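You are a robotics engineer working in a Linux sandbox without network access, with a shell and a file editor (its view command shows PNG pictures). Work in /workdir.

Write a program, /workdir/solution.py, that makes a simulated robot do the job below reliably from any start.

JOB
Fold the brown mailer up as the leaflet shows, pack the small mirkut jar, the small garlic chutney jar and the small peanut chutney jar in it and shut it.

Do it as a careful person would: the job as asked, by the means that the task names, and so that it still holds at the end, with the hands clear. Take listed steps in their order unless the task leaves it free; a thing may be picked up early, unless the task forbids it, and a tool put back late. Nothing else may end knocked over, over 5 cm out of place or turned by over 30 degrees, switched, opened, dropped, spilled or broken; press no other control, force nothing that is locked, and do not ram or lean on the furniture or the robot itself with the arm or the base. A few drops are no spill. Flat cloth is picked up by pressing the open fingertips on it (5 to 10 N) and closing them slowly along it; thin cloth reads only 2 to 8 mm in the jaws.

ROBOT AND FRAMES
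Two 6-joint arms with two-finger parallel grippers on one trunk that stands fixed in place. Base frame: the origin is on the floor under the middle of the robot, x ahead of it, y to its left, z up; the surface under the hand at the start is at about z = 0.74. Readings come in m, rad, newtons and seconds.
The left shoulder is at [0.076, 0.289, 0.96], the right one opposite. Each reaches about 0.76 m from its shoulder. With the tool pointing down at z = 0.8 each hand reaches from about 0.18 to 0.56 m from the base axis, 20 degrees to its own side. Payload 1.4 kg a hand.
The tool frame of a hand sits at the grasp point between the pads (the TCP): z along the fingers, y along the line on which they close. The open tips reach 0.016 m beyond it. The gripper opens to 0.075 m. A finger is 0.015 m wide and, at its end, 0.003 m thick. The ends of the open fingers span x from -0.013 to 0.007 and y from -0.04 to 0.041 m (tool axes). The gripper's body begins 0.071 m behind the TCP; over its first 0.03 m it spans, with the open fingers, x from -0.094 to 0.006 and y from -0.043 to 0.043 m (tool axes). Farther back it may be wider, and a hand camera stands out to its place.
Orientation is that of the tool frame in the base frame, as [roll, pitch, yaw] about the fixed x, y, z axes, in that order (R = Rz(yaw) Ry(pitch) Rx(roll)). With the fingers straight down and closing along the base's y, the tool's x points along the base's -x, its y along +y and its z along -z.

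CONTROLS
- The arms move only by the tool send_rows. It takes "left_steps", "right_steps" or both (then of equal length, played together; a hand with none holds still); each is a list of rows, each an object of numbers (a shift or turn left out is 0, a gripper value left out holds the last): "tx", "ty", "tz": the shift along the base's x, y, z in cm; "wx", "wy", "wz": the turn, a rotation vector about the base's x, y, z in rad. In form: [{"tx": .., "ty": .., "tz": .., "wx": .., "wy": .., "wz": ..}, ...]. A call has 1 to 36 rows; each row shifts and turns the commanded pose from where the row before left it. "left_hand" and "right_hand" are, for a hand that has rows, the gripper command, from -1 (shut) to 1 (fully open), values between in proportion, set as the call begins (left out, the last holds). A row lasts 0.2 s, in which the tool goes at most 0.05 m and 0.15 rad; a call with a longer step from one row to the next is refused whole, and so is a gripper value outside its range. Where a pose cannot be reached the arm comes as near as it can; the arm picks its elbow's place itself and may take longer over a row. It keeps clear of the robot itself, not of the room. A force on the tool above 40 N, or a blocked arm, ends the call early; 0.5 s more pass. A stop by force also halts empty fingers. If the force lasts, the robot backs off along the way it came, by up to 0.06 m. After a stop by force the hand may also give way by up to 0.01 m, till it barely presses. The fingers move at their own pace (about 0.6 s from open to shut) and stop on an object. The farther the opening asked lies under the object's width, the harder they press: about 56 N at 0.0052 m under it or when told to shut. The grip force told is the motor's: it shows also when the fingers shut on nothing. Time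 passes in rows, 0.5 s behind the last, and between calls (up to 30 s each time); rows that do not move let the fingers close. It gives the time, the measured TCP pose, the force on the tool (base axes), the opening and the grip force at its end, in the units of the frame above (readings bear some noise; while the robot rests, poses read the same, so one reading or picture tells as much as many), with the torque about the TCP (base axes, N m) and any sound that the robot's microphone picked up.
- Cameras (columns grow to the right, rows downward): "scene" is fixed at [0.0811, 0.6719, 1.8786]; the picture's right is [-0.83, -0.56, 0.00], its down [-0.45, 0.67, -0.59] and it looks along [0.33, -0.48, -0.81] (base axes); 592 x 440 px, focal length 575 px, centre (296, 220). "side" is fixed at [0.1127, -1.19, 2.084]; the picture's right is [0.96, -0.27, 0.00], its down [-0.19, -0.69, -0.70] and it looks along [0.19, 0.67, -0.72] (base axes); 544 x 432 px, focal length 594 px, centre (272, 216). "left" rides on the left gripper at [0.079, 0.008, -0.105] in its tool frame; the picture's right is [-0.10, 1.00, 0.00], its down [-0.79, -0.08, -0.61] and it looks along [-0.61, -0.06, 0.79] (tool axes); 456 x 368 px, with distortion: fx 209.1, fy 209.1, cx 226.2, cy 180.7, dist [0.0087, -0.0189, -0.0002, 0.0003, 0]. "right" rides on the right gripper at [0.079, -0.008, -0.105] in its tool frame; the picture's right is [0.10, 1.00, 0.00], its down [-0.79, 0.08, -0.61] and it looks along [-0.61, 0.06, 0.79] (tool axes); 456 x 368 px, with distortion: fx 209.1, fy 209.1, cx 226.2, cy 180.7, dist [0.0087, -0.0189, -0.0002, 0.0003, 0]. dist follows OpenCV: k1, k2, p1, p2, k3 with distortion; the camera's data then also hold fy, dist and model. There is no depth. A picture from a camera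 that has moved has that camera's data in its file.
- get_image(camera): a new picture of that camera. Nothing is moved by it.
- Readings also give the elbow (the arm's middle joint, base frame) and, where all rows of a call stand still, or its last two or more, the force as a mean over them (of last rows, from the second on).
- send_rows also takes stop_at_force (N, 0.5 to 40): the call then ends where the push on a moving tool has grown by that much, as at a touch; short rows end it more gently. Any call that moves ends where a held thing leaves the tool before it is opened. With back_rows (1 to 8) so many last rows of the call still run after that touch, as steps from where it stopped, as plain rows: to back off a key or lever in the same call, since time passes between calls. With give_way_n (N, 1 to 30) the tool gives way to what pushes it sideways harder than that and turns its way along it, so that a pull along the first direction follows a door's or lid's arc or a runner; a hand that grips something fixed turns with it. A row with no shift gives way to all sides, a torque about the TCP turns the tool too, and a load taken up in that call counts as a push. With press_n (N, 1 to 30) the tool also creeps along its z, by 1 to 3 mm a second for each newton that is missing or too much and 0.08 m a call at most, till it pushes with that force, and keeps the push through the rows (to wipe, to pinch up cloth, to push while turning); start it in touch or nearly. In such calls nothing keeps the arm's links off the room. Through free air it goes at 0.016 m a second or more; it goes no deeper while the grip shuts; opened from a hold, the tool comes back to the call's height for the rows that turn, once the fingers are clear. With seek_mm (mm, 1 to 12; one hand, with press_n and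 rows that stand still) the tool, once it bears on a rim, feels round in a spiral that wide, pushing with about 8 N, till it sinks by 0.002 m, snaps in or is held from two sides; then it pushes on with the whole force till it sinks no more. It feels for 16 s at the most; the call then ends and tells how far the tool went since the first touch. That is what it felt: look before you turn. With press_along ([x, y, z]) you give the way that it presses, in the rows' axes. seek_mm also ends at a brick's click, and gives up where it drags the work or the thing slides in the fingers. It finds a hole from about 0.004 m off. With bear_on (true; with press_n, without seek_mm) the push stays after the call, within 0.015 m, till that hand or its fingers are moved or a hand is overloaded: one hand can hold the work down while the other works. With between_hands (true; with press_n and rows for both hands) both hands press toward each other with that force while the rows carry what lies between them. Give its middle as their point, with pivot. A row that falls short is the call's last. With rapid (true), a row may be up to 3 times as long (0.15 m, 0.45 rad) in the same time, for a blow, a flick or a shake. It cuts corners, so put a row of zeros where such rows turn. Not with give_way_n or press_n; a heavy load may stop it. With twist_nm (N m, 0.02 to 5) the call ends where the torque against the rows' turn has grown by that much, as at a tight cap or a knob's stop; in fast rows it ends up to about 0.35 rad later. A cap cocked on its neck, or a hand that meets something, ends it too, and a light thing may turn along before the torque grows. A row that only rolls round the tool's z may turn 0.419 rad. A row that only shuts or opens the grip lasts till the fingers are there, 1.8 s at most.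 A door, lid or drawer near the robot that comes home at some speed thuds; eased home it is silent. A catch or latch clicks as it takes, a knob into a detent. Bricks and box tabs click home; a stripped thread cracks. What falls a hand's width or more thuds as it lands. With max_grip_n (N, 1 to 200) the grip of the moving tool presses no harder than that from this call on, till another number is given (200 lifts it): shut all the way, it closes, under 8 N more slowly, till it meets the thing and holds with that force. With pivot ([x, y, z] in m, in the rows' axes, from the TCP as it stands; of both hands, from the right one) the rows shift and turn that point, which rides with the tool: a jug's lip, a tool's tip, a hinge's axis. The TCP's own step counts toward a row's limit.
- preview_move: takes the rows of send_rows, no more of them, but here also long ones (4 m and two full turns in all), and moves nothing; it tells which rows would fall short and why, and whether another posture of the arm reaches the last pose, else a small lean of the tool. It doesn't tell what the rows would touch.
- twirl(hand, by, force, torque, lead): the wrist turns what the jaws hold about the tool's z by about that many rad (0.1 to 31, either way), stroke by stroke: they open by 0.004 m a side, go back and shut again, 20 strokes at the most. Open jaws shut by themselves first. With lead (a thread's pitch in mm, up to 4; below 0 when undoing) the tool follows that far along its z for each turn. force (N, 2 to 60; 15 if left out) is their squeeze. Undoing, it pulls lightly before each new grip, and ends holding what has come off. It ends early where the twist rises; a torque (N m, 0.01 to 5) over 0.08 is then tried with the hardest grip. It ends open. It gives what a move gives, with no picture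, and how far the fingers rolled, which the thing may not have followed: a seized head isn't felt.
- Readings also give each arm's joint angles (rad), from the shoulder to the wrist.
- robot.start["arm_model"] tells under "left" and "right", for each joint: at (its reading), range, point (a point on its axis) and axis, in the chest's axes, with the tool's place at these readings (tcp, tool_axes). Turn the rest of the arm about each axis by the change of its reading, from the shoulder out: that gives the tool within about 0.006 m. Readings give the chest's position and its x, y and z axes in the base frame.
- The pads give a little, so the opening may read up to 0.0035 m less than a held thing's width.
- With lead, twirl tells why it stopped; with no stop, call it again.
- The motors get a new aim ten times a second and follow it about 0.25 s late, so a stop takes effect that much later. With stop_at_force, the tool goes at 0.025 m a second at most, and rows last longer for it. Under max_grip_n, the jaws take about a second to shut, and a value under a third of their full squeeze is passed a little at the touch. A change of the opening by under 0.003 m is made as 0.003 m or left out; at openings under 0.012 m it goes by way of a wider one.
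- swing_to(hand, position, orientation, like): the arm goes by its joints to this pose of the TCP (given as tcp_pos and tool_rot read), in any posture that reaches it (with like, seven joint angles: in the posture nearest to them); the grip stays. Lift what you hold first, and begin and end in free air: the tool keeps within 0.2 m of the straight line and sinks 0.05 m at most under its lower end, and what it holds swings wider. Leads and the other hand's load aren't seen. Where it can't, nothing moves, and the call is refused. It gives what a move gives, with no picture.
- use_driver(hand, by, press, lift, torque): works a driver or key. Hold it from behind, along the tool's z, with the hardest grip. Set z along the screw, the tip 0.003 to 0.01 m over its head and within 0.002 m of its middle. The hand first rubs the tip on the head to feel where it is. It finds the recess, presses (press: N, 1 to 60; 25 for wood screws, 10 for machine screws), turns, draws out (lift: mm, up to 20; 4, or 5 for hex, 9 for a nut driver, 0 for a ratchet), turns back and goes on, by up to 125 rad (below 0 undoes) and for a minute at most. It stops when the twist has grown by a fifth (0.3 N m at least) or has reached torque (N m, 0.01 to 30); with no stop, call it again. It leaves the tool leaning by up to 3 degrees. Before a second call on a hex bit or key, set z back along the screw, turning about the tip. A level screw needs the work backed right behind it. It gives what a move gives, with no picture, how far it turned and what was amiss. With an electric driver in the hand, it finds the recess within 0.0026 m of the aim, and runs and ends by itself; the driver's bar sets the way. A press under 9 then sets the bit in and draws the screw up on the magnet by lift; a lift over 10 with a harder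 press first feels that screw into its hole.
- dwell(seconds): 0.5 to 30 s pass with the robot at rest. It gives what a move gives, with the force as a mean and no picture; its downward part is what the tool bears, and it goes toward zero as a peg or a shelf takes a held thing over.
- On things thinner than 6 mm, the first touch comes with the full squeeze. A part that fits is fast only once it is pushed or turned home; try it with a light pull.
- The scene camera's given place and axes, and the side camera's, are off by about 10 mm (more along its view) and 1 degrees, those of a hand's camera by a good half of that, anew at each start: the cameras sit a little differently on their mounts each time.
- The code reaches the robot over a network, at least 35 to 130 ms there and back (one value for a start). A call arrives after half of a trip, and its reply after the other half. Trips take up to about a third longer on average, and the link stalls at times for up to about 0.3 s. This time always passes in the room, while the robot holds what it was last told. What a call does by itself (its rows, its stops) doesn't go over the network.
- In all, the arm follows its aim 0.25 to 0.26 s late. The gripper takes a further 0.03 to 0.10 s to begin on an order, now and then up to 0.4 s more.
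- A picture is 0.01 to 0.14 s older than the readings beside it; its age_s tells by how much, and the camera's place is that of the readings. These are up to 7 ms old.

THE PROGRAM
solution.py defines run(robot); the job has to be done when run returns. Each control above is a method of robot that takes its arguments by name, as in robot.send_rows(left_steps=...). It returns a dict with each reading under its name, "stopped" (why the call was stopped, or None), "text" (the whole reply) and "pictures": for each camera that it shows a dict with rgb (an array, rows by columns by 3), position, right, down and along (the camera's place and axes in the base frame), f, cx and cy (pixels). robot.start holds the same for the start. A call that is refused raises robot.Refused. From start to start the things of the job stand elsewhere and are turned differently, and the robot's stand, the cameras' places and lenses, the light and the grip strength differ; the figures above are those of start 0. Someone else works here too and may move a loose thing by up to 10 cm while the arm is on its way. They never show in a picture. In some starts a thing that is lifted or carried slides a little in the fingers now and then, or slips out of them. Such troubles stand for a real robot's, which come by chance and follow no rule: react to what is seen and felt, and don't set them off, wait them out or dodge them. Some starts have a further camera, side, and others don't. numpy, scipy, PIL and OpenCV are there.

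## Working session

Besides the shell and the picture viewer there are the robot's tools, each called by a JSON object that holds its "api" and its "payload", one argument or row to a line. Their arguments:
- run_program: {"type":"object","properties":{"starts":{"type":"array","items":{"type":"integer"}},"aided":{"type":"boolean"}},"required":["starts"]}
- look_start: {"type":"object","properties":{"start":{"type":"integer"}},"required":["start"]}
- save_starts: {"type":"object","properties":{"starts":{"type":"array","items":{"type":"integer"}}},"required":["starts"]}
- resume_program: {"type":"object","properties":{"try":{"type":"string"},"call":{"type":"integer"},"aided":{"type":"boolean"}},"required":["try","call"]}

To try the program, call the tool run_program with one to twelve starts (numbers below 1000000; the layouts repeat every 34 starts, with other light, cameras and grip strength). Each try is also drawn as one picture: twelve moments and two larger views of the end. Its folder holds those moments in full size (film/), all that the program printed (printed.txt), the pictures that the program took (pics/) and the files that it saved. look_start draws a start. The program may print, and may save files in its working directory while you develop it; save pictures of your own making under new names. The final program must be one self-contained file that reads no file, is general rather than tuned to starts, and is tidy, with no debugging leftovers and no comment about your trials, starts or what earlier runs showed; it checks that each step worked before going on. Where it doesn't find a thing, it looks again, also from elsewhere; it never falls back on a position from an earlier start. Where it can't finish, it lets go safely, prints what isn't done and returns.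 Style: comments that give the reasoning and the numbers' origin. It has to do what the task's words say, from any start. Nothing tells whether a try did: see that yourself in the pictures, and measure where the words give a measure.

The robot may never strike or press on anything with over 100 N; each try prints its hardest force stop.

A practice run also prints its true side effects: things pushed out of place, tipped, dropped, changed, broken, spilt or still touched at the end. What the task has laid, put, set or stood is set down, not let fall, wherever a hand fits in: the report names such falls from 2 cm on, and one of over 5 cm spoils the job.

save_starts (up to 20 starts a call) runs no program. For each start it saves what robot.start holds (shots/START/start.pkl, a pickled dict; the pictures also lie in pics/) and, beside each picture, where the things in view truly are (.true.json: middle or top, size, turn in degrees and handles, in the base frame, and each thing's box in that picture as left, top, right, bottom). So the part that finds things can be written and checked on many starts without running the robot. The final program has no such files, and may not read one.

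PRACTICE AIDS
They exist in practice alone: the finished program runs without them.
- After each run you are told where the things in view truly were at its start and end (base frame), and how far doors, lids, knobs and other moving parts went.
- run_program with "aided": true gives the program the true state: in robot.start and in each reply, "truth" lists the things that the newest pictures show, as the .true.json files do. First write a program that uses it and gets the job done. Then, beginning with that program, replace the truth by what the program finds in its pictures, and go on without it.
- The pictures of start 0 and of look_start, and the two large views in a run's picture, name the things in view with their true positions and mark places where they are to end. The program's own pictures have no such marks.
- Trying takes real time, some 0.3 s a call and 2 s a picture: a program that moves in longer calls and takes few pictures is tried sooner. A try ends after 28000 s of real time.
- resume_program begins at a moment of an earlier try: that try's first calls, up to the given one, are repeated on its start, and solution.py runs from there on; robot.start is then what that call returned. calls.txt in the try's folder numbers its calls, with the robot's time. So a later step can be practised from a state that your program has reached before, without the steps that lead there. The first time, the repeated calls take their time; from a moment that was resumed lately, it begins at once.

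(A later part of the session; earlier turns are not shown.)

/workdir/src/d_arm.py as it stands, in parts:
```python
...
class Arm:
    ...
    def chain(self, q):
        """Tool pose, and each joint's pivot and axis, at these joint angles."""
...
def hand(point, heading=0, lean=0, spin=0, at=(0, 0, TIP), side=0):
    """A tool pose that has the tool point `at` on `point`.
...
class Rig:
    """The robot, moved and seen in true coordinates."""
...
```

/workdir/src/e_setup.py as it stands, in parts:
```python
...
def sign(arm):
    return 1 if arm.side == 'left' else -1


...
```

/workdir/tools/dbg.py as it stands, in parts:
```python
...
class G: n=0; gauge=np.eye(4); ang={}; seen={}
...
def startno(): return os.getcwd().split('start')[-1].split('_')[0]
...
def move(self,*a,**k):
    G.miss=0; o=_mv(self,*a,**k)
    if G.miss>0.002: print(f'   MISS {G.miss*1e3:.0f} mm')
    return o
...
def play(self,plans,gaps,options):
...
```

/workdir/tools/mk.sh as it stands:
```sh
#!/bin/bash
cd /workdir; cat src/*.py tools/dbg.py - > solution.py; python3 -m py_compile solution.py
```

{"api": "resume_program", "payload": {
  "try": "061_start0",
  "call": 127,
  "aided": true
}}

```text
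start 0: the program ran to its end; ended at 457 s after 71 calls; force stops 0; side effects: none; picture: runs/065_start0/film.png
truly, at the start (base frame, m): brown mailer middle [0.384, 0.118, 0.741], turned -84.0 degrees; small mirkut jar middle [0.551, -0.104, 0.766], turned -152.0 degrees; brown mailer inside top [0.388, 0.118, 0.743], turned -84.0 degrees; small garlic chutney jar middle [0.563, -0.185, 0.766], turned -152.0 degrees; small peanut chutney jar middle [0.575, -0.266, 0.766], turned -152.0 degrees; brown mailer front wall middle [0.295, 0.108, 0.741], turned to 0.0 degrees (shut 90.0, open 0.0); brown mailer right front ear middle [0.309, -0.011, 0.741], turned to -0.0 degrees (shut 90.0, open 0.0); brown mailer right outer wall middle [0.398, -0.014, 0.741], turned to -0.0 degrees (shut 90.0, open 0.0); brown mailer left front ear middle [0.283, 0.228, 0.741], turned to -0.0 degrees (shut 90.0, open 0.0); brown mailer right wall top middle [0.402, -0.05, 0.741], turned to 0.0 degrees (shut 90.0, open 0.0); brown mailer back wall middle [0.474, 0.127, 0.741], turned to -0.0 degrees (shut 90.0, open 0.0); brown mailer left outer wall middle [0.37, 0.249, 0.741], turned to -0.0 degrees (shut 90.0, open 0.0); brown mailer right back ear middle [0.485, 0.008, 0.741], turned to 0.0 degrees (shut 90.0, open 0.0); rice tin middle [0.365, -0.585, 0.762], turned -90.0 degrees; brown mailer right inner wall middle [0.406, -0.086, 0.741], turned to 0.0 degrees (shut 90.0, open 0.0); brown mailer left wall top middle [0.366, 0.286, 0.741], turned to 0.0 degrees (shut 90.0, open 0.0)
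truly, at the end (base frame, m): brown mailer middle [0.446, 0.126, 0.741], turned -92.0 degrees; small mirkut jar middle [0.447, 0.126, 0.765], turned -85.0 degrees; brown mailer inside top [0.45, 0.126, 0.743], turned -92.0 degrees; small garlic chutney jar middle [0.563, -0.185, 0.766], turned -152.0 degrees; small peanut chutney jar middle [0.575, -0.266, 0.766], turned -152.0 degrees; brown mailer right lid wing middle [0.481, 0.018, 0.863], turned to 37.0 degrees (shut 90.0, open 0.0); brown mailer right wall top middle [0.442, 0.031, 0.809], turned to 79.5 degrees (shut 90.0, open 0.0); brown mailer left lid wing middle [0.479, 0.212, 0.863], turned to 90.3 degrees (shut 90.0, open 0.0); brown mailer right front ear middle [0.411, 0.032, 0.774], turned to 89.5 degrees (shut 90.0, open 0.0); brown mailer left wall top middle [0.449, 0.222, 0.808], turned to 91.6 degrees (shut 90.0, open 0.0); brown mailer right outer wall middle [0.442, 0.028, 0.775], turned to 89.7 degrees (shut 90.0, open 0.0); brown mailer right inner wall middle [0.443, 0.035, 0.777], turned to 99.8 degrees (shut 90.0, open 0.0); brown mailer left front ear middle [0.418, 0.223, 0.774], turned to 89.5 degrees (shut 90.0, open 0.0); brown mailer left outer wall middle [0.45, 0.225, 0.775], turned to 89.6 degrees (shut 90.0, open 0.0); brown mailer left inner wall middle [0.449, 0.218, 0.775], turned to 87.8 degrees (shut 90.0, open 0.0); brown mailer tuck flap middle [0.47, 0.126, 0.912], turned to 100.0 degrees (shut 90.0, open 0.0)
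truly, parts that move: brown mailer front wall turns from 90 (shut) to 0 (open) degrees: 0 at the start, 0 to 89.5 on the way, 89.5 at the end; brown mailer right front ear turns from 90 (shut) to 0 (open) degrees: -0 at the start, -0 to 89.5 on the way, 89.5 at the end; brown mailer right outer wall turns from 90 (shut) to 0 (open) degrees: -0 at the start, -0 to 90.4 on the way, 89.7 at the end; brown mailer left front ear turns from 90 (shut) to 0 (open) degrees: -0 at the start, -0 to 90 on the way, 89.5 at the end; brown mailer right wall top turns from 90 (shut) to 0 (open) degrees: 0 at the start, 0 to 81.4 on the way, 79.5 at the end; brown mailer back wall turns from 90 (shut) to 0 (open) degrees: -0 at the start, -0 to 91.1 on the way, 90.7 at the end; brown mailer left outer wall turns from 90 (shut) to 0 (open) degrees: -0 at the start, -0 to 90.4 on the way, 89.6 at the end; brown mailer right back ear turns from 90 (shut) to 0 (open) degrees: 0 at the start, 0 to 0 on the way, 0 at the end
   0.2 -0.1] F[ 7.3  4.1 -1.3] g75.0
[344] lifted: (438,129,0) y1 t0 F=89
    r tip[ 103.9 -237.7   93.7] lag[ 4.6  2.6 13.2][ 0.6 -1.4 -0. ] F[ 0.1 -0.3 -1.4] g42.6
[353] down: (438,129,1) y1 t1 F=89
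    r tip[ 4.4  1.4 31.1] lag[ -4.1  -1.2 -11. ][-1.   0.8  0. ] F[-4.3 -5.7  0.3] g42.6
   jars [(array([ 6. ,  1.9, 25. ]), 0), (array([ 119.5, -316.1,   26. ]), 0), (array([ 130.1, -397.3,   26. ]), 0)]
== packed call 142
[369] tuck gripped: (437,130,1) y1 t0 F~89
    r tip[ 56.7 -51.1 210.8] lag[-0.3  1.2 -0.6][-0.6 -0.4  0.2] F[-3.5 -2.2  0.9] g2.1
[372] twisted: (453,136,0) y2 t0 F=89 L=7 T=78
    r tip[ 26.1 -49.5 182.5] lag[ -5.4  -5.2 -35.9][-4.   5.1 -1.3] F[-2.2 -1.6  6.4] g2.1
[375] taken: (453,136,0) y2 t0 F=89 L=7 T=78
    l tip[ 46.8  46.1 186.3] lag[  0.2   1.7 -22.1][ 1.8  1.2 -0.7] F[ 9.3 -0.5  9.9] g50.1
    r tip[ 25.7 -49.4 182.2] lag[ -5.   -5.3 -35.6][-3.8  5.1 -1.4] F[-0.5  0.6  3.7] g2.1
[378] handed over: (454,136,0) y2 t0 F~89 L=8 T=84
    l tip[ 45.5  44.4 180.9] lag[  1.3   3.5 -16.7][ 1.8  0.5 -0.5] F[1.1 0.7 5.8] g50.1
[380] pushed: (474,138,0) y-3 t0 F~89 T=130
    l tip[ 74.   46.9 138.3] lag[ 4.3  5.  -3.7][ 0.9 -0.6  0.1] F[-3.   0.1  1.1] g50.1
[384] squeezed: (446,133,0) y2 t0 F~89 L=2 T=167
    l tip[ 55.5  43.1 139.4] lag[-2.5 -1.1  3.6][-0.3  0.1  0.1] F[10.7 -0.1  0.2] g12.9
[396] held: (445,132,1) y2 t0 F~89 L=2 T=172
    l tip[ 55.6  44.4 139.1] lag[-2.6 -2.4  3.9][-0.2  0.1 -0.1] F[ 0.7 -0.1 -0.9] g7.8
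[399] tuck: (446,133,0) y1 t0 F~89 T=104
== tuck call 157
[409] held: (446,133,0) y1 t0 F=90 T=104
    l tip[-21.7  96.3  52.1] lag[-0.3 -1.2  0. ][-0.1  0.4 -0.4] F[-0.4 -0.   0.4] g9.0
[416] pushed: (451,150,0) y4 t0 F=90 rW=74 T~104
    r tip[ 84.7 -82.6 116.5] lag[-14.8  19.9   5. ][ 1.9 -0.3  3.9] F[-2.1 -6.   0.8] g69.3
[420] squeezed: (451,148,0) y4 t0 F=90 L=3 rW=38 T~104
    r tip[ 65.2 -62.  121.4] lag[-11.5   6.8   0.5][0.5 0.2 2.4] F[ 9.   2.4 -1.7] g0.0
[424] wing: (442,132,0) y-1 t0 F=90 L=2 rW=37 T~104
[436] held: (442,133,1) y-1 t0 F=90 rW=37 T=104
    r tip[-22.2 -95.3  50.4] lag[ 0.3 -0.8  1.6][ 0.3  0.  -0. ] F[-0.3 -0.3  0.9] g9.0
[444] pushed: (447,124,1) y-2 t0 F=90 L=-2 rW=37 lW=121 T~104
    l tip[ 66.4  70.1 117. ] lag[ 2.7 -7.7  4.5][-1.5 -1.3 -1. ] F[-2.8  0.6 -0.2] g69.9
[449] squeezed: (446,125,1) y-2 t0 F=90 L=2 rW=37 lW=172 T~104
    l tip[ 58.8  62.9 117.6] lag[-5.4 -7.6  4. ][-1.7  0.9 -1. ] F[-0.8  1.6  0.1] g8.4
[454] wing: (446,126,1) y-2 t0 F=90 rW=37 lW=90 T=100
== wings call 198
```

```bash
cd /workdir; tools/mk.sh <<'E'
def run(robot):
    rig=Rig(robot); G.check=False; rng=np.random.default_rng(int(startno())); out=[]
    rig.move({a:hand((.36,sign(a)*.33,.97),sign(a)*-10,20) for a in rig.arms.values()},speed=.2)
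    q0={a:a.command_q.copy() for a in rig.arms.values()}
    for k in range(36):
        plans={}; n=int(rng.integers(3,9))
        for a in rig.arms.values():
            if k%3==0: q=q0[a]+rng.uniform(-1,1,6)*[.25,.25,.25,.35,.5,.9]; n=14
            else: q=a.command_q+rng.uniform(-1,1,6)*np.array([.02,.02,.02,.06,.06,.1])*(2 if k%3==1 else .7)
            plans[a]=q
        n=max(n,*[int(np.abs(q-a.command_q).sum()/.14)+1 for a,q in plans.items()])
        prev={a:(a.command_q,a.q) for a in plans}
        rig.play({a:[(a.command,a.command_q)]+[(a.chain(x)[0],x) for x in np.linspace(a.command_q,q,n+1)[1:]] for a,q in plans.items()},{},{})
        first={a:a.q for a in plans}
        if k%2: rig.move({a:[] for a in plans},hold=3)
        out+=[(a.side,k,n,*prev[a],a.command_q,first[a],a.q) for a in plans]
    pickle.dump(out,open('fric.pkl','wb'))
E
```

```text
(no output)
```

```bash
cd /workdir; ls; wc -l src/*.py tools/*.py
```

```text
__pycache__
cache
pics
runs
shots
solution.py
src
start0
tools
v
   93 src/a_base.py
   77 src/b_mailer.py
  175 src/c_view.py
  273 src/d_arm.py
   71 src/e_setup.py
  379 src/f_fold.py
   24 tools/calfit.py
   36 tools/calfit2.py
  157 tools/dbg.py
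   70 tools/dev.py
   25 tools/dry.py
   50 tools/fingerfit.py
   45 tools/kin.py
    9 tools/lib.py
   51 tools/model.py
   57 tools/off.py
   54 tools/pnp.py
   23 tools/sheet.py
   29 tools/tmpl.py
   16 tools/touch.py
 1714 total
```

```bash
cd /workdir; cat src/a_base.py src/b_mailer.py src/d_arm.py
```

```text
"""Fold a flat roll-end mailer, pack three jars in it and shut it.

Lengths are in metres unless a name or comment says mm; angles that describe the
mailer or the lean of a hand are in degrees. Poses are 4 x 4 matrices.
"""
import re

import cv2
import numpy as np
from scipy.optimize import least_squares
from scipy.spatial.transform import Rotation

X, Y, Z = np.eye(3)
TABLE = 0.74      # height of the work surface
ROW = 0.2         # seconds that a row of send_rows lasts
MAX_GAP = 0.075   # the gripper's full opening
TIP = 0.016       # the fingertips reach this far beyond the TCP


class Unfinished(Exception):
    """A step could not be done; the text says which."""


# ---------------------------------------------------------------- geometry

def unit(v):
    v = np.asarray(v, float)
    return v / np.linalg.norm(v, axis=-1, keepdims=True)


def exp(w):
    """Rotation matrix of a rotation vector."""
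    return cv2.Rodrigues(np.asarray(w, float))[0]


def log(R):
    """Rotation vector of a rotation matrix."""
    return Rotation.from_matrix(R[:3, :3]).as_rotvec()


def turn(axis, degrees):
    return exp(np.asarray(axis, float) * np.radians(degrees))


def pose(R=np.eye(3), p=(0, 0, 0)):
    T = np.eye(4)
    T[:3, :3], T[:3, 3] = R, p
    return T


def inverse(T):
    return pose(T[:3, :3].T, -T[:3, :3].T @ T[:3, 3])


def apply(T, points):
    return np.asarray(points, float) @ T[:3, :3].T + T[:3, 3]


def about(point, R):
    """The motion that turns by R about a point."""
    return pose(R, point - R @ point)


def nudged(T, x):
    """T shifted by x[:3] and turned in place by x[3:]."""
    return pose(exp(x[3:6]) @ T[:3, :3], T[:3, 3] + x[:3])


def offset(A, B):
    """The six numbers by which B has to be nudged to become A."""
    return np.r_[A[:3, 3] - B[:3, 3], log(A[:3, :3] @ B[:3, :3].T)]


def on_table(x, y, yaw):
    return pose(turn(Z, yaw), (x, y, TABLE))


def yaw_of(T):
    return np.degrees(np.arctan2(T[1, 0], T[0, 0]))


def mm(*v):
    return np.array(v, float) / 1000


def ramp(v, low, high):
    return np.clip((v - low) / (high - low), 0, 1)


def jacobian(f, x, r):
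    return np.column_stack([(f(x + 1e-5 * e) - r) / 1e-5 for e in np.eye(len(x))])


# ---------------------------------------------------------------- the mailer
# The mailer's frame has its origin under the middle of the bottom panel, x toward the
# lid, y to the left. All figures are the die-cut's dimensions in mm, as it lies flat.

CARD = 0.003  # thickness


class Panel:
    def __init__(self, parent, crease, outward, outline):
        self.parent = parent
        self.crease = mm(*crease, 1.5)       # creases run in the card's middle plane
        self.outward = np.asarray(outward, float)
        self.axis = np.cross(outward, Z)     # a positive angle folds the panel up
        self.outline = np.array([mm(x, y, 1.5) for x, y in outline])


def cut_panels():
    def whole(half):
        return half + [(x, -y) for x, y in half[::-1]]

    panels = {
        'bottom': Panel(None, (0, 0), X, whole([(-56.5, 98.2), (56.5, 98.2)])),
        'front': Panel('bottom', (-56.5, 0), -X,
                       whole([(-113, 4), (-116, 8), (-123.5, 11.5), (-123.5, 95), (-56.5, 95)])),
        'back': Panel('bottom', (56.5, 0), X, whole([(56.5, 95), (123.5, 95)])),
        'lid': Panel('back', (123.5, 0), X, whole([(123.5, 87.7), (234, 87.7)])),
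        'tuck': Panel('lid', (234, 0), X, whole([(234, 83), (276, 83), (285, 80), (292.5, 73.5), (296, 63)])),
    }
    ear = [(60.5, 95), (60.5, 144), (64, 147.5), (106, 147.5), (119.8, 123), (121.7, 95)]
    wing = [(127, 87.7), (131, 104), (140, 119), (155, 133), (174, 145.5), (208, 145.5), (228, 87.7)]
    for side, s in (('left', 1), ('right', -1)):
        for name, parent, crease, outline in (
                ('front ear', 'front', 95, [(-x, y) for x, y in ear]),
                ('back ear', 'back', 95, ear),
                ('outer', 'bottom', 98.2, [(-58, 98.2), (-58, 165.5), (58, 165.5), (58, 98.2)]),
                ('rim', side + ' outer', 165.3, [(-54, 165.3), (-54, 172), (54, 172), (54, 165.3)]),
                ('inner', side + ' rim', 172, [(-54, 172), (-51, 237), (51, 237), (54, 172)]),
                ('wing', 'lid', 87.7, wing)):
            panels[f'{side} {name}'] = Panel(parent, (0, s * crease), s * Y, [(x, s * y) for x, y in outline])
    return panels


PANELS = cut_panels()


def fold(angles):
    """For each panel, the motion from its flat place to its folded one."""
    frames = {'bottom': np.eye(4)}
    for name, panel in PANELS.items():
        if panel.parent:
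            frames[name] = frames[panel.parent] @ about(panel.crease, turn(panel.axis, angles.get(name, 0)))
    return frames


def cut_edges(step=5):
    """Points along the flat blank's outer edge, their outward normals and their panels."""
    polygons = {name: (p.outline[:, :2] * 1000).astype('f') for name, p in PANELS.items()}
    points, normals, owners = [], [], []
    for name, polygon in polygons.items():
        sense = np.sign(cv2.contourArea(polygon, True))
        for a, b in zip(polygon, np.roll(polygon, -1, 0)):
            normal = sense * unit([b[1] - a[1], a[0] - b[0]])
            n = max(1, int(np.linalg.norm(b - a) / step))
            for t in (np.arange(n) + 0.5) / n:
                p = a + t * (b - a)
                # Slits narrower than 6 mm show no clean table colour.
                if all(cv2.pointPolygonTest(other, tuple(map(float, p + normal * d)), False) < 0
                       for other in polygons.values() for d in (1, 6)):
                    points.append(mm(*p, 1.5))
                    normals.append([*normal, 0])
                    owners.append(name)
    return np.array(points), np.array(normals), np.array(owners)


EDGE_POINTS, EDGE_NORMALS, EDGE_OWNERS = cut_edges()


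# ---------------------------------------------------------------- arms

class Arm:
    """One arm's kinematics, with the errors of its readings.

    The readings come from the motors. The true tool pose follows from them by an offset
    in each joint and a small shift of the arm's foot; both are fitted to pictures.
    """
    JOINTS = [0, 1, 3, 4, 5, 6]  # the third of the seven readings is a fixed link
    STIFFNESS = np.array([75, 75, 80, 10, 10.5, 5])  # N m per radian that a joint trails its command

    def __init__(self, side, start):
        model, chest = start['arm_model'][side], np.array(start['chest position'])
        self.side = side
        self.rest = np.array(model['at'])[self.JOINTS]
        self.limits = np.array(model['range'])[self.JOINTS]
        self.limits[2, 0] = 0.35  # the elbow is straight at 0.24 rad: stay on this side of that
        self.pivots = np.array(model['point'])[self.JOINTS] + chest
        self.axes = unit(np.array(model['axis'])[self.JOINTS])
        self.rest_tool = pose(Rotation.from_matrix(np.array(model['tool_axes']).T).as_matrix(),
                              model['tcp'] + chest)
        self.errors = np.zeros(12)
        self.sightings = []
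        self.read(start)
        self.mount = inverse(self.reading) @ given_pose(start['pictures'][side])
        self.resync()

    def read(self, reply):
        def get(name):
            return np.array(reply[f'{self.side}_{name}'])
        self.reading = pose(Rotation.from_euler('xyz', get('tool_rot')).as_matrix(), get('tcp_pos'))
        self.q = get('joint angles')[self.JOINTS]
        self.gap = float(get('finger_gap'))
        self.force = get('ft_force')

    def resync(self):
        """Take the arm's place as its command, as the robot does after a stop."""
        self.command, self.command_q = self.reading, self.q
        self.trim = np.zeros(6)

    def chain(self, q):
        """Tool pose, and each joint's pivot and axis, at these joint angles."""
        T, pivots, axes = np.eye(4), [], []
        for pivot, axis, angle in zip(self.pivots, self.axes, q - self.rest):
            pivots.append(T[:3, :3] @ pivot + T[:3, 3])
            axes.append(T[:3, :3] @ axis)
            T = T @ about(pivot, exp(axis * angle))
        return T @ self.rest_tool, np.array(pivots), np.array(axes)

    def solve(self, T, q):
        """Joint angles near q for the tool pose T, and by how much they miss it (m)."""
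        best, damping = None, 2e-5
        for _ in range(40):
            now, pivots, axes = self.chain(q)
            miss = offset(T, now) * [1, 1, 1, 0.2, 0.2, 0.2]  # a radian counts as 0.2 m
            if best is None or np.linalg.norm(miss) < np.linalg.norm(best[1]):
                best = (q, miss, np.vstack([np.cross(axes, now[:3, 3] - pivots).T, 0.2 * axes.T]))
                damping = max(2e-5, damping / 3)
            else:
                damping *= 8
            q, miss, J = best
            if np.linalg.norm(miss) < 2e-5 or damping > 1:
                break
            # A joint that would run on into its limit takes no part in the step.
            pull = J.T @ miss
            J = J * ~((q <= self.limits[:, 0]) & (pull < 0) | (q >= self.limits[:, 1]) & (pull > 0))
            step = J.T @ np.linalg.solve(J @ J.T + damping * np.eye(6), miss)
            q = np.clip(q + step * min(1, 0.4 / (np.abs(step).max() + 1e-9)), *self.limits.T)
        return best[0], np.linalg.norm(best[1])

    def foot(self, errors):
        return pose(p=errors[6:9]) @ about(self.pivots[0], exp(errors[9:]))

    def true(self, reading, q, errors=None):
        errors = self.errors if errors is None else errors
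        return self.foot(errors) @ self.chain(q + errors[:6])[0] @ inverse(self.chain(q)[0]) @ reading

    @property
    def tool(self):
        """Where the tool truly is."""
        return self.true(self.reading, self.q)

    @property
    def aim(self):
        """Where the tool is meant to be."""
        return nudged(self.true(self.command, self.command_q), -self.trim)

    def command_for(self, T, q):
        """The command that truly gives T, its joint angles, and the miss if out of reach."""
        flexed = inverse(self.foot(self.errors)) @ T
        limits = self.limits
        self.limits = limits + self.errors[:6, None] + [0.02, -0.02]
        q, miss = self.solve(flexed, q + self.errors[:6])
        self.limits = limits
        q = q - self.errors[:6]
        return self.chain(q)[0], q, miss

    def posture(self, T):
        """Joint angles for T with the elbow up, from no matter where, and the miss."""
        reach = T[:3, 3] - 0.2 * T[:3, 2] - self.pivots[0]
        tries = []
        for roll in (0, 1.5, -1.5):
            q = np.array([-np.arctan2(reach[1], reach[0]) * -self.axes[0, 2], 0.8, 1.5, 0.5, np.pi / 2, roll])
            tries.append(self.command_for(T, q)[1:])
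            if tries[-1][1] < 1e-4:
                break
        return min(tries, key=lambda t: t[1])

    def pushing(self, T, force, at=(0, 0, TIP)):
        """The pose to aim for so that the tool, held up at T, pushes with this force at its point `at`."""
        q, _ = self.posture(T)
        _, pivots, axes = self.chain(q + self.errors[:6])
        torques = np.cross(axes, apply(T, at) - pivots) @ np.asarray(force, float)
        ahead = q + torques / self.STIFFNESS
        return self.true(self.chain(ahead)[0], ahead) @ inverse(self.true(self.chain(q)[0], q)) @ T

    def calibrate(self):
        """Fit the errors to the camera poses sighted so far."""
        # Expected sizes: 2 degrees a joint; 20 mm and 1 degree at the foot.
        expected = np.r_[[0.035] * 6, [0.02] * 3, 0.015, 0.015, 0.03]

        def misses(errors):
            return np.concatenate([weight @ offset(seen, self.true(reading, q, errors) @ self.mount)
                                   for reading, q, seen, weight in self.sightings] + [errors / expected])
        self.errors = least_squares(misses, self.errors, loss='soft_l1', f_scale=2, x_scale=1e-2, xtol=1e-4).x


def hand(point, heading=0, lean=0, spin=0, at=(0, 0, TIP), side=0):
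    """A tool pose that has the tool point `at` on `point`.

    The fingers point down, swung by `side` to the left of `heading` and by `lean` toward it. With spin 0 the camera
    trails and the fingers close across the heading; spin turns the tool about its own
    axis, anticlockwise as seen from above.
    """
    R = turn(Z, heading) @ turn(Y, -lean) @ turn(X, side) @ turn(Z, spin) @ np.diag([-1.0, 1.0, -1.0])
    return pose(R, np.asarray(point, float) - R @ np.asarray(at, float))


def blend(A, B, t):
    return nudged(A, t * offset(B, A))


class Rig:
    """The robot, moved and seen in true coordinates."""
    carrying = False
    clicks = 0

    def __init__(self, robot):
        self.robot = robot
        self.arms = {side: Arm(side, robot.start) for side in ('left', 'right')}
        self.left, self.right = self.arms.values()
        self.fixed = {name: given_pose(picture) for name, picture in robot.start['pictures'].items()
                      if name not in self.arms}
        self.reply = robot.start

    def look(self, camera):
        picture = self.robot.get_image(camera=camera)['pictures'][camera]
        if camera in self.fixed:
            return View(picture, self.fixed[camera])
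        arm = self.arms[camera]
        return View(picture, arm.tool @ arm.mount)

    def take(self, reply):
        self.reply = reply
        self.clicks += reply.get('heard', '').count('click')
        for arm in self.arms.values():
            arm.read(reply)

    def move(self, paths, speed=0.15, hold=0, gaps=None, **options):
        """Lead each arm of `paths` through its poses, in step; False if it was stopped."""
        paths = {arm: [path] if isinstance(path, np.ndarray) else list(path) for arm, path in paths.items()}
        tracks = {arm: [arm.aim] for arm in paths}
        for k in range(max(map(len, paths.values()))):
            legs = {arm: (tracks[arm][-1], path[k] if k < len(path) else tracks[arm][-1])
                    for arm, path in paths.items()}
            spans = np.array([offset(b, a) for a, b in legs.values()])
            # A row may turn 0.15 rad; slow moves also turn more slowly.
            n = max(np.linalg.norm(spans[:, :3], axis=1).max() / (speed * ROW),
                    np.linalg.norm(spans[:, 3:], axis=1).max() / min(0.135, 0.05 + speed))
            n = max(1, int(np.ceil(n - 0.01)))
            for arm, (a, b) in legs.items():
                tracks[arm] += [blend(a, b, (i + 1) / n) for i in range(n)]
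        plans = {arm: [(arm.command, arm.command_q)] for arm in paths}
        for poses in zip(*[track[1:] for track in tracks.values()]):
            _, goals, misses = zip(*[arm.command_for(nudged(T, arm.trim), plans[arm][-1][1])
                                     for arm, T in zip(paths, poses)])
            if max(misses) > 0.02:
                raise Unfinished('a place is out of reach')
            # Near the edge of its reach an arm swings more than the path asks: add rows there.
            spans = np.array([offset(arm.chain(q)[0], plans[arm][-1][0]) for arm, q in zip(paths, goals)])
            n = int(np.ceil(max(np.linalg.norm(spans[:, :3], axis=1).max() / 0.049,
                                np.linalg.norm(spans[:, 3:], axis=1).max() / 0.148, 1)))
            for arm, q in zip(paths, goals):
                begin, end = plans[arm][-1][0], arm.chain(q)[0]
                plans[arm] += [(blend(begin, end, (i + 1) / n), q) for i in range(n)]
        for plan in plans.values():
            plan += plan[-1:] * hold
        return self.play(plans, gaps or {}, options)

    def swing(self, goals, speed=0.25, hold=0, gaps=None):
        """Take each arm to its pose by turning its joints evenly; for free air only."""
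        paths = {}
        for arm, T in goals.items():
            q, miss = arm.posture(T)
            if miss > 0.02:
                raise Unfinished('a place is out of reach')
            paths[arm], arm.trim = (arm.command_q, q), np.zeros(6)
        n = 0
        while True:  # as many rows as it takes to keep each within the limits of a row
            n += 1
            plans = {arm: [(arm.chain(q)[0], q) for q in np.linspace(*ends, n + 1)] for arm, ends in paths.items()}
            for arm, plan in plans.items():
                plan[0] = (arm.command, arm.command_q)
            spans = np.array([offset(b[0], a[0]) for plan in plans.values() for a, b in zip(plan, plan[1:])])
            excess = max(np.linalg.norm(spans[:, :3], axis=1).max() / min(0.049, speed * ROW),
                         np.linalg.norm(spans[:, 3:], axis=1).max() / 0.148)
            if excess <= 1:
                break
            n = max(n, int(n * excess) - 1) if n < 3 else n
        for plan in plans.values():
            plan += plan[-1:] * hold
        return self.play(plans, gaps or {}, {})

    def play(self, plans, gaps, options):
        """Send the rows between the planned commands, 36 a call; False if they were cut short."""
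        while len(next(iter(plans.values()))) > 1:
            call = dict(options)
            for arm, plan in plans.items():
                steps = [offset(b[0], a[0]) * [100, 100, 100, 1, 1, 1] for a, b in zip(plan[:36], plan[1:])]
                call[arm.side + '_steps'] = [dict(zip(('tx', 'ty', 'tz', 'wx', 'wy', 'wz'), np.round(s, 6).tolist()))
                                             for s in steps]
                if arm in gaps:
                    call[arm.side + '_hand'] = float(np.clip(2 * gaps[arm] / MAX_GAP - 1, -1, 1))
            self.take(self.robot.send_rows(**call))
            stopped, done = self.reply['stopped'] or '', len(steps)
            slipped = 'left the tool' in stopped
            if slipped and not self.carrying:
                # Card that turns between the fingers counts as lost, which also takes the push off
                # the other hand. Lead both back to the plan.
                done = min(done, int(re.search(r'row (\d+)', stopped).group(1)))
                for arm in self.arms.values():
                    rest = plans.get(arm, [(arm.command, arm.command_q)] * len(next(iter(plans.values()))))[done:]
                    arm.resync()
                    call[arm] = [(blend(arm.command, rest[0][0], t), rest[0][1]) for t in np.arange(5) / 5] + rest
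                plans = {arm: call[arm] for arm in self.arms.values()}
            elif stopped or any('out of reach' in key for key in self.reply):
                for arm in self.arms.values():
                    arm.resync()
                if 'stop_at_force' in options or self.carrying:
                    return False
                raise Unfinished('a hand was stopped: ' + (stopped or 'out of reach'))
            else:
                plans = {arm: plan[done:] for arm, plan in plans.items()}
                for arm, plan in plans.items():
                    arm.command, arm.command_q = plan[0]
        return True

    def grip(self, gaps, hold=3, **options):
        """Set the openings of these arms and wait for the fingers."""
        return self.move({arm: [] for arm in gaps}, hold=hold, gaps=gaps, **options)

    def settle(self, *arms):
        """Make up for the lag of these arms, now and in the moves that follow; in free air only."""
        self.move({arm: [] for arm in arms}, hold=1)
        aims = {arm: arm.aim for arm in arms}
        for arm in arms:
            arm.trim = arm.trim + offset(aims[arm], arm.tool)
        self.move(aims, speed=0.06, hold=1)

    def dwell(self, seconds):
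        self.take(self.robot.dwell(seconds=seconds))
```

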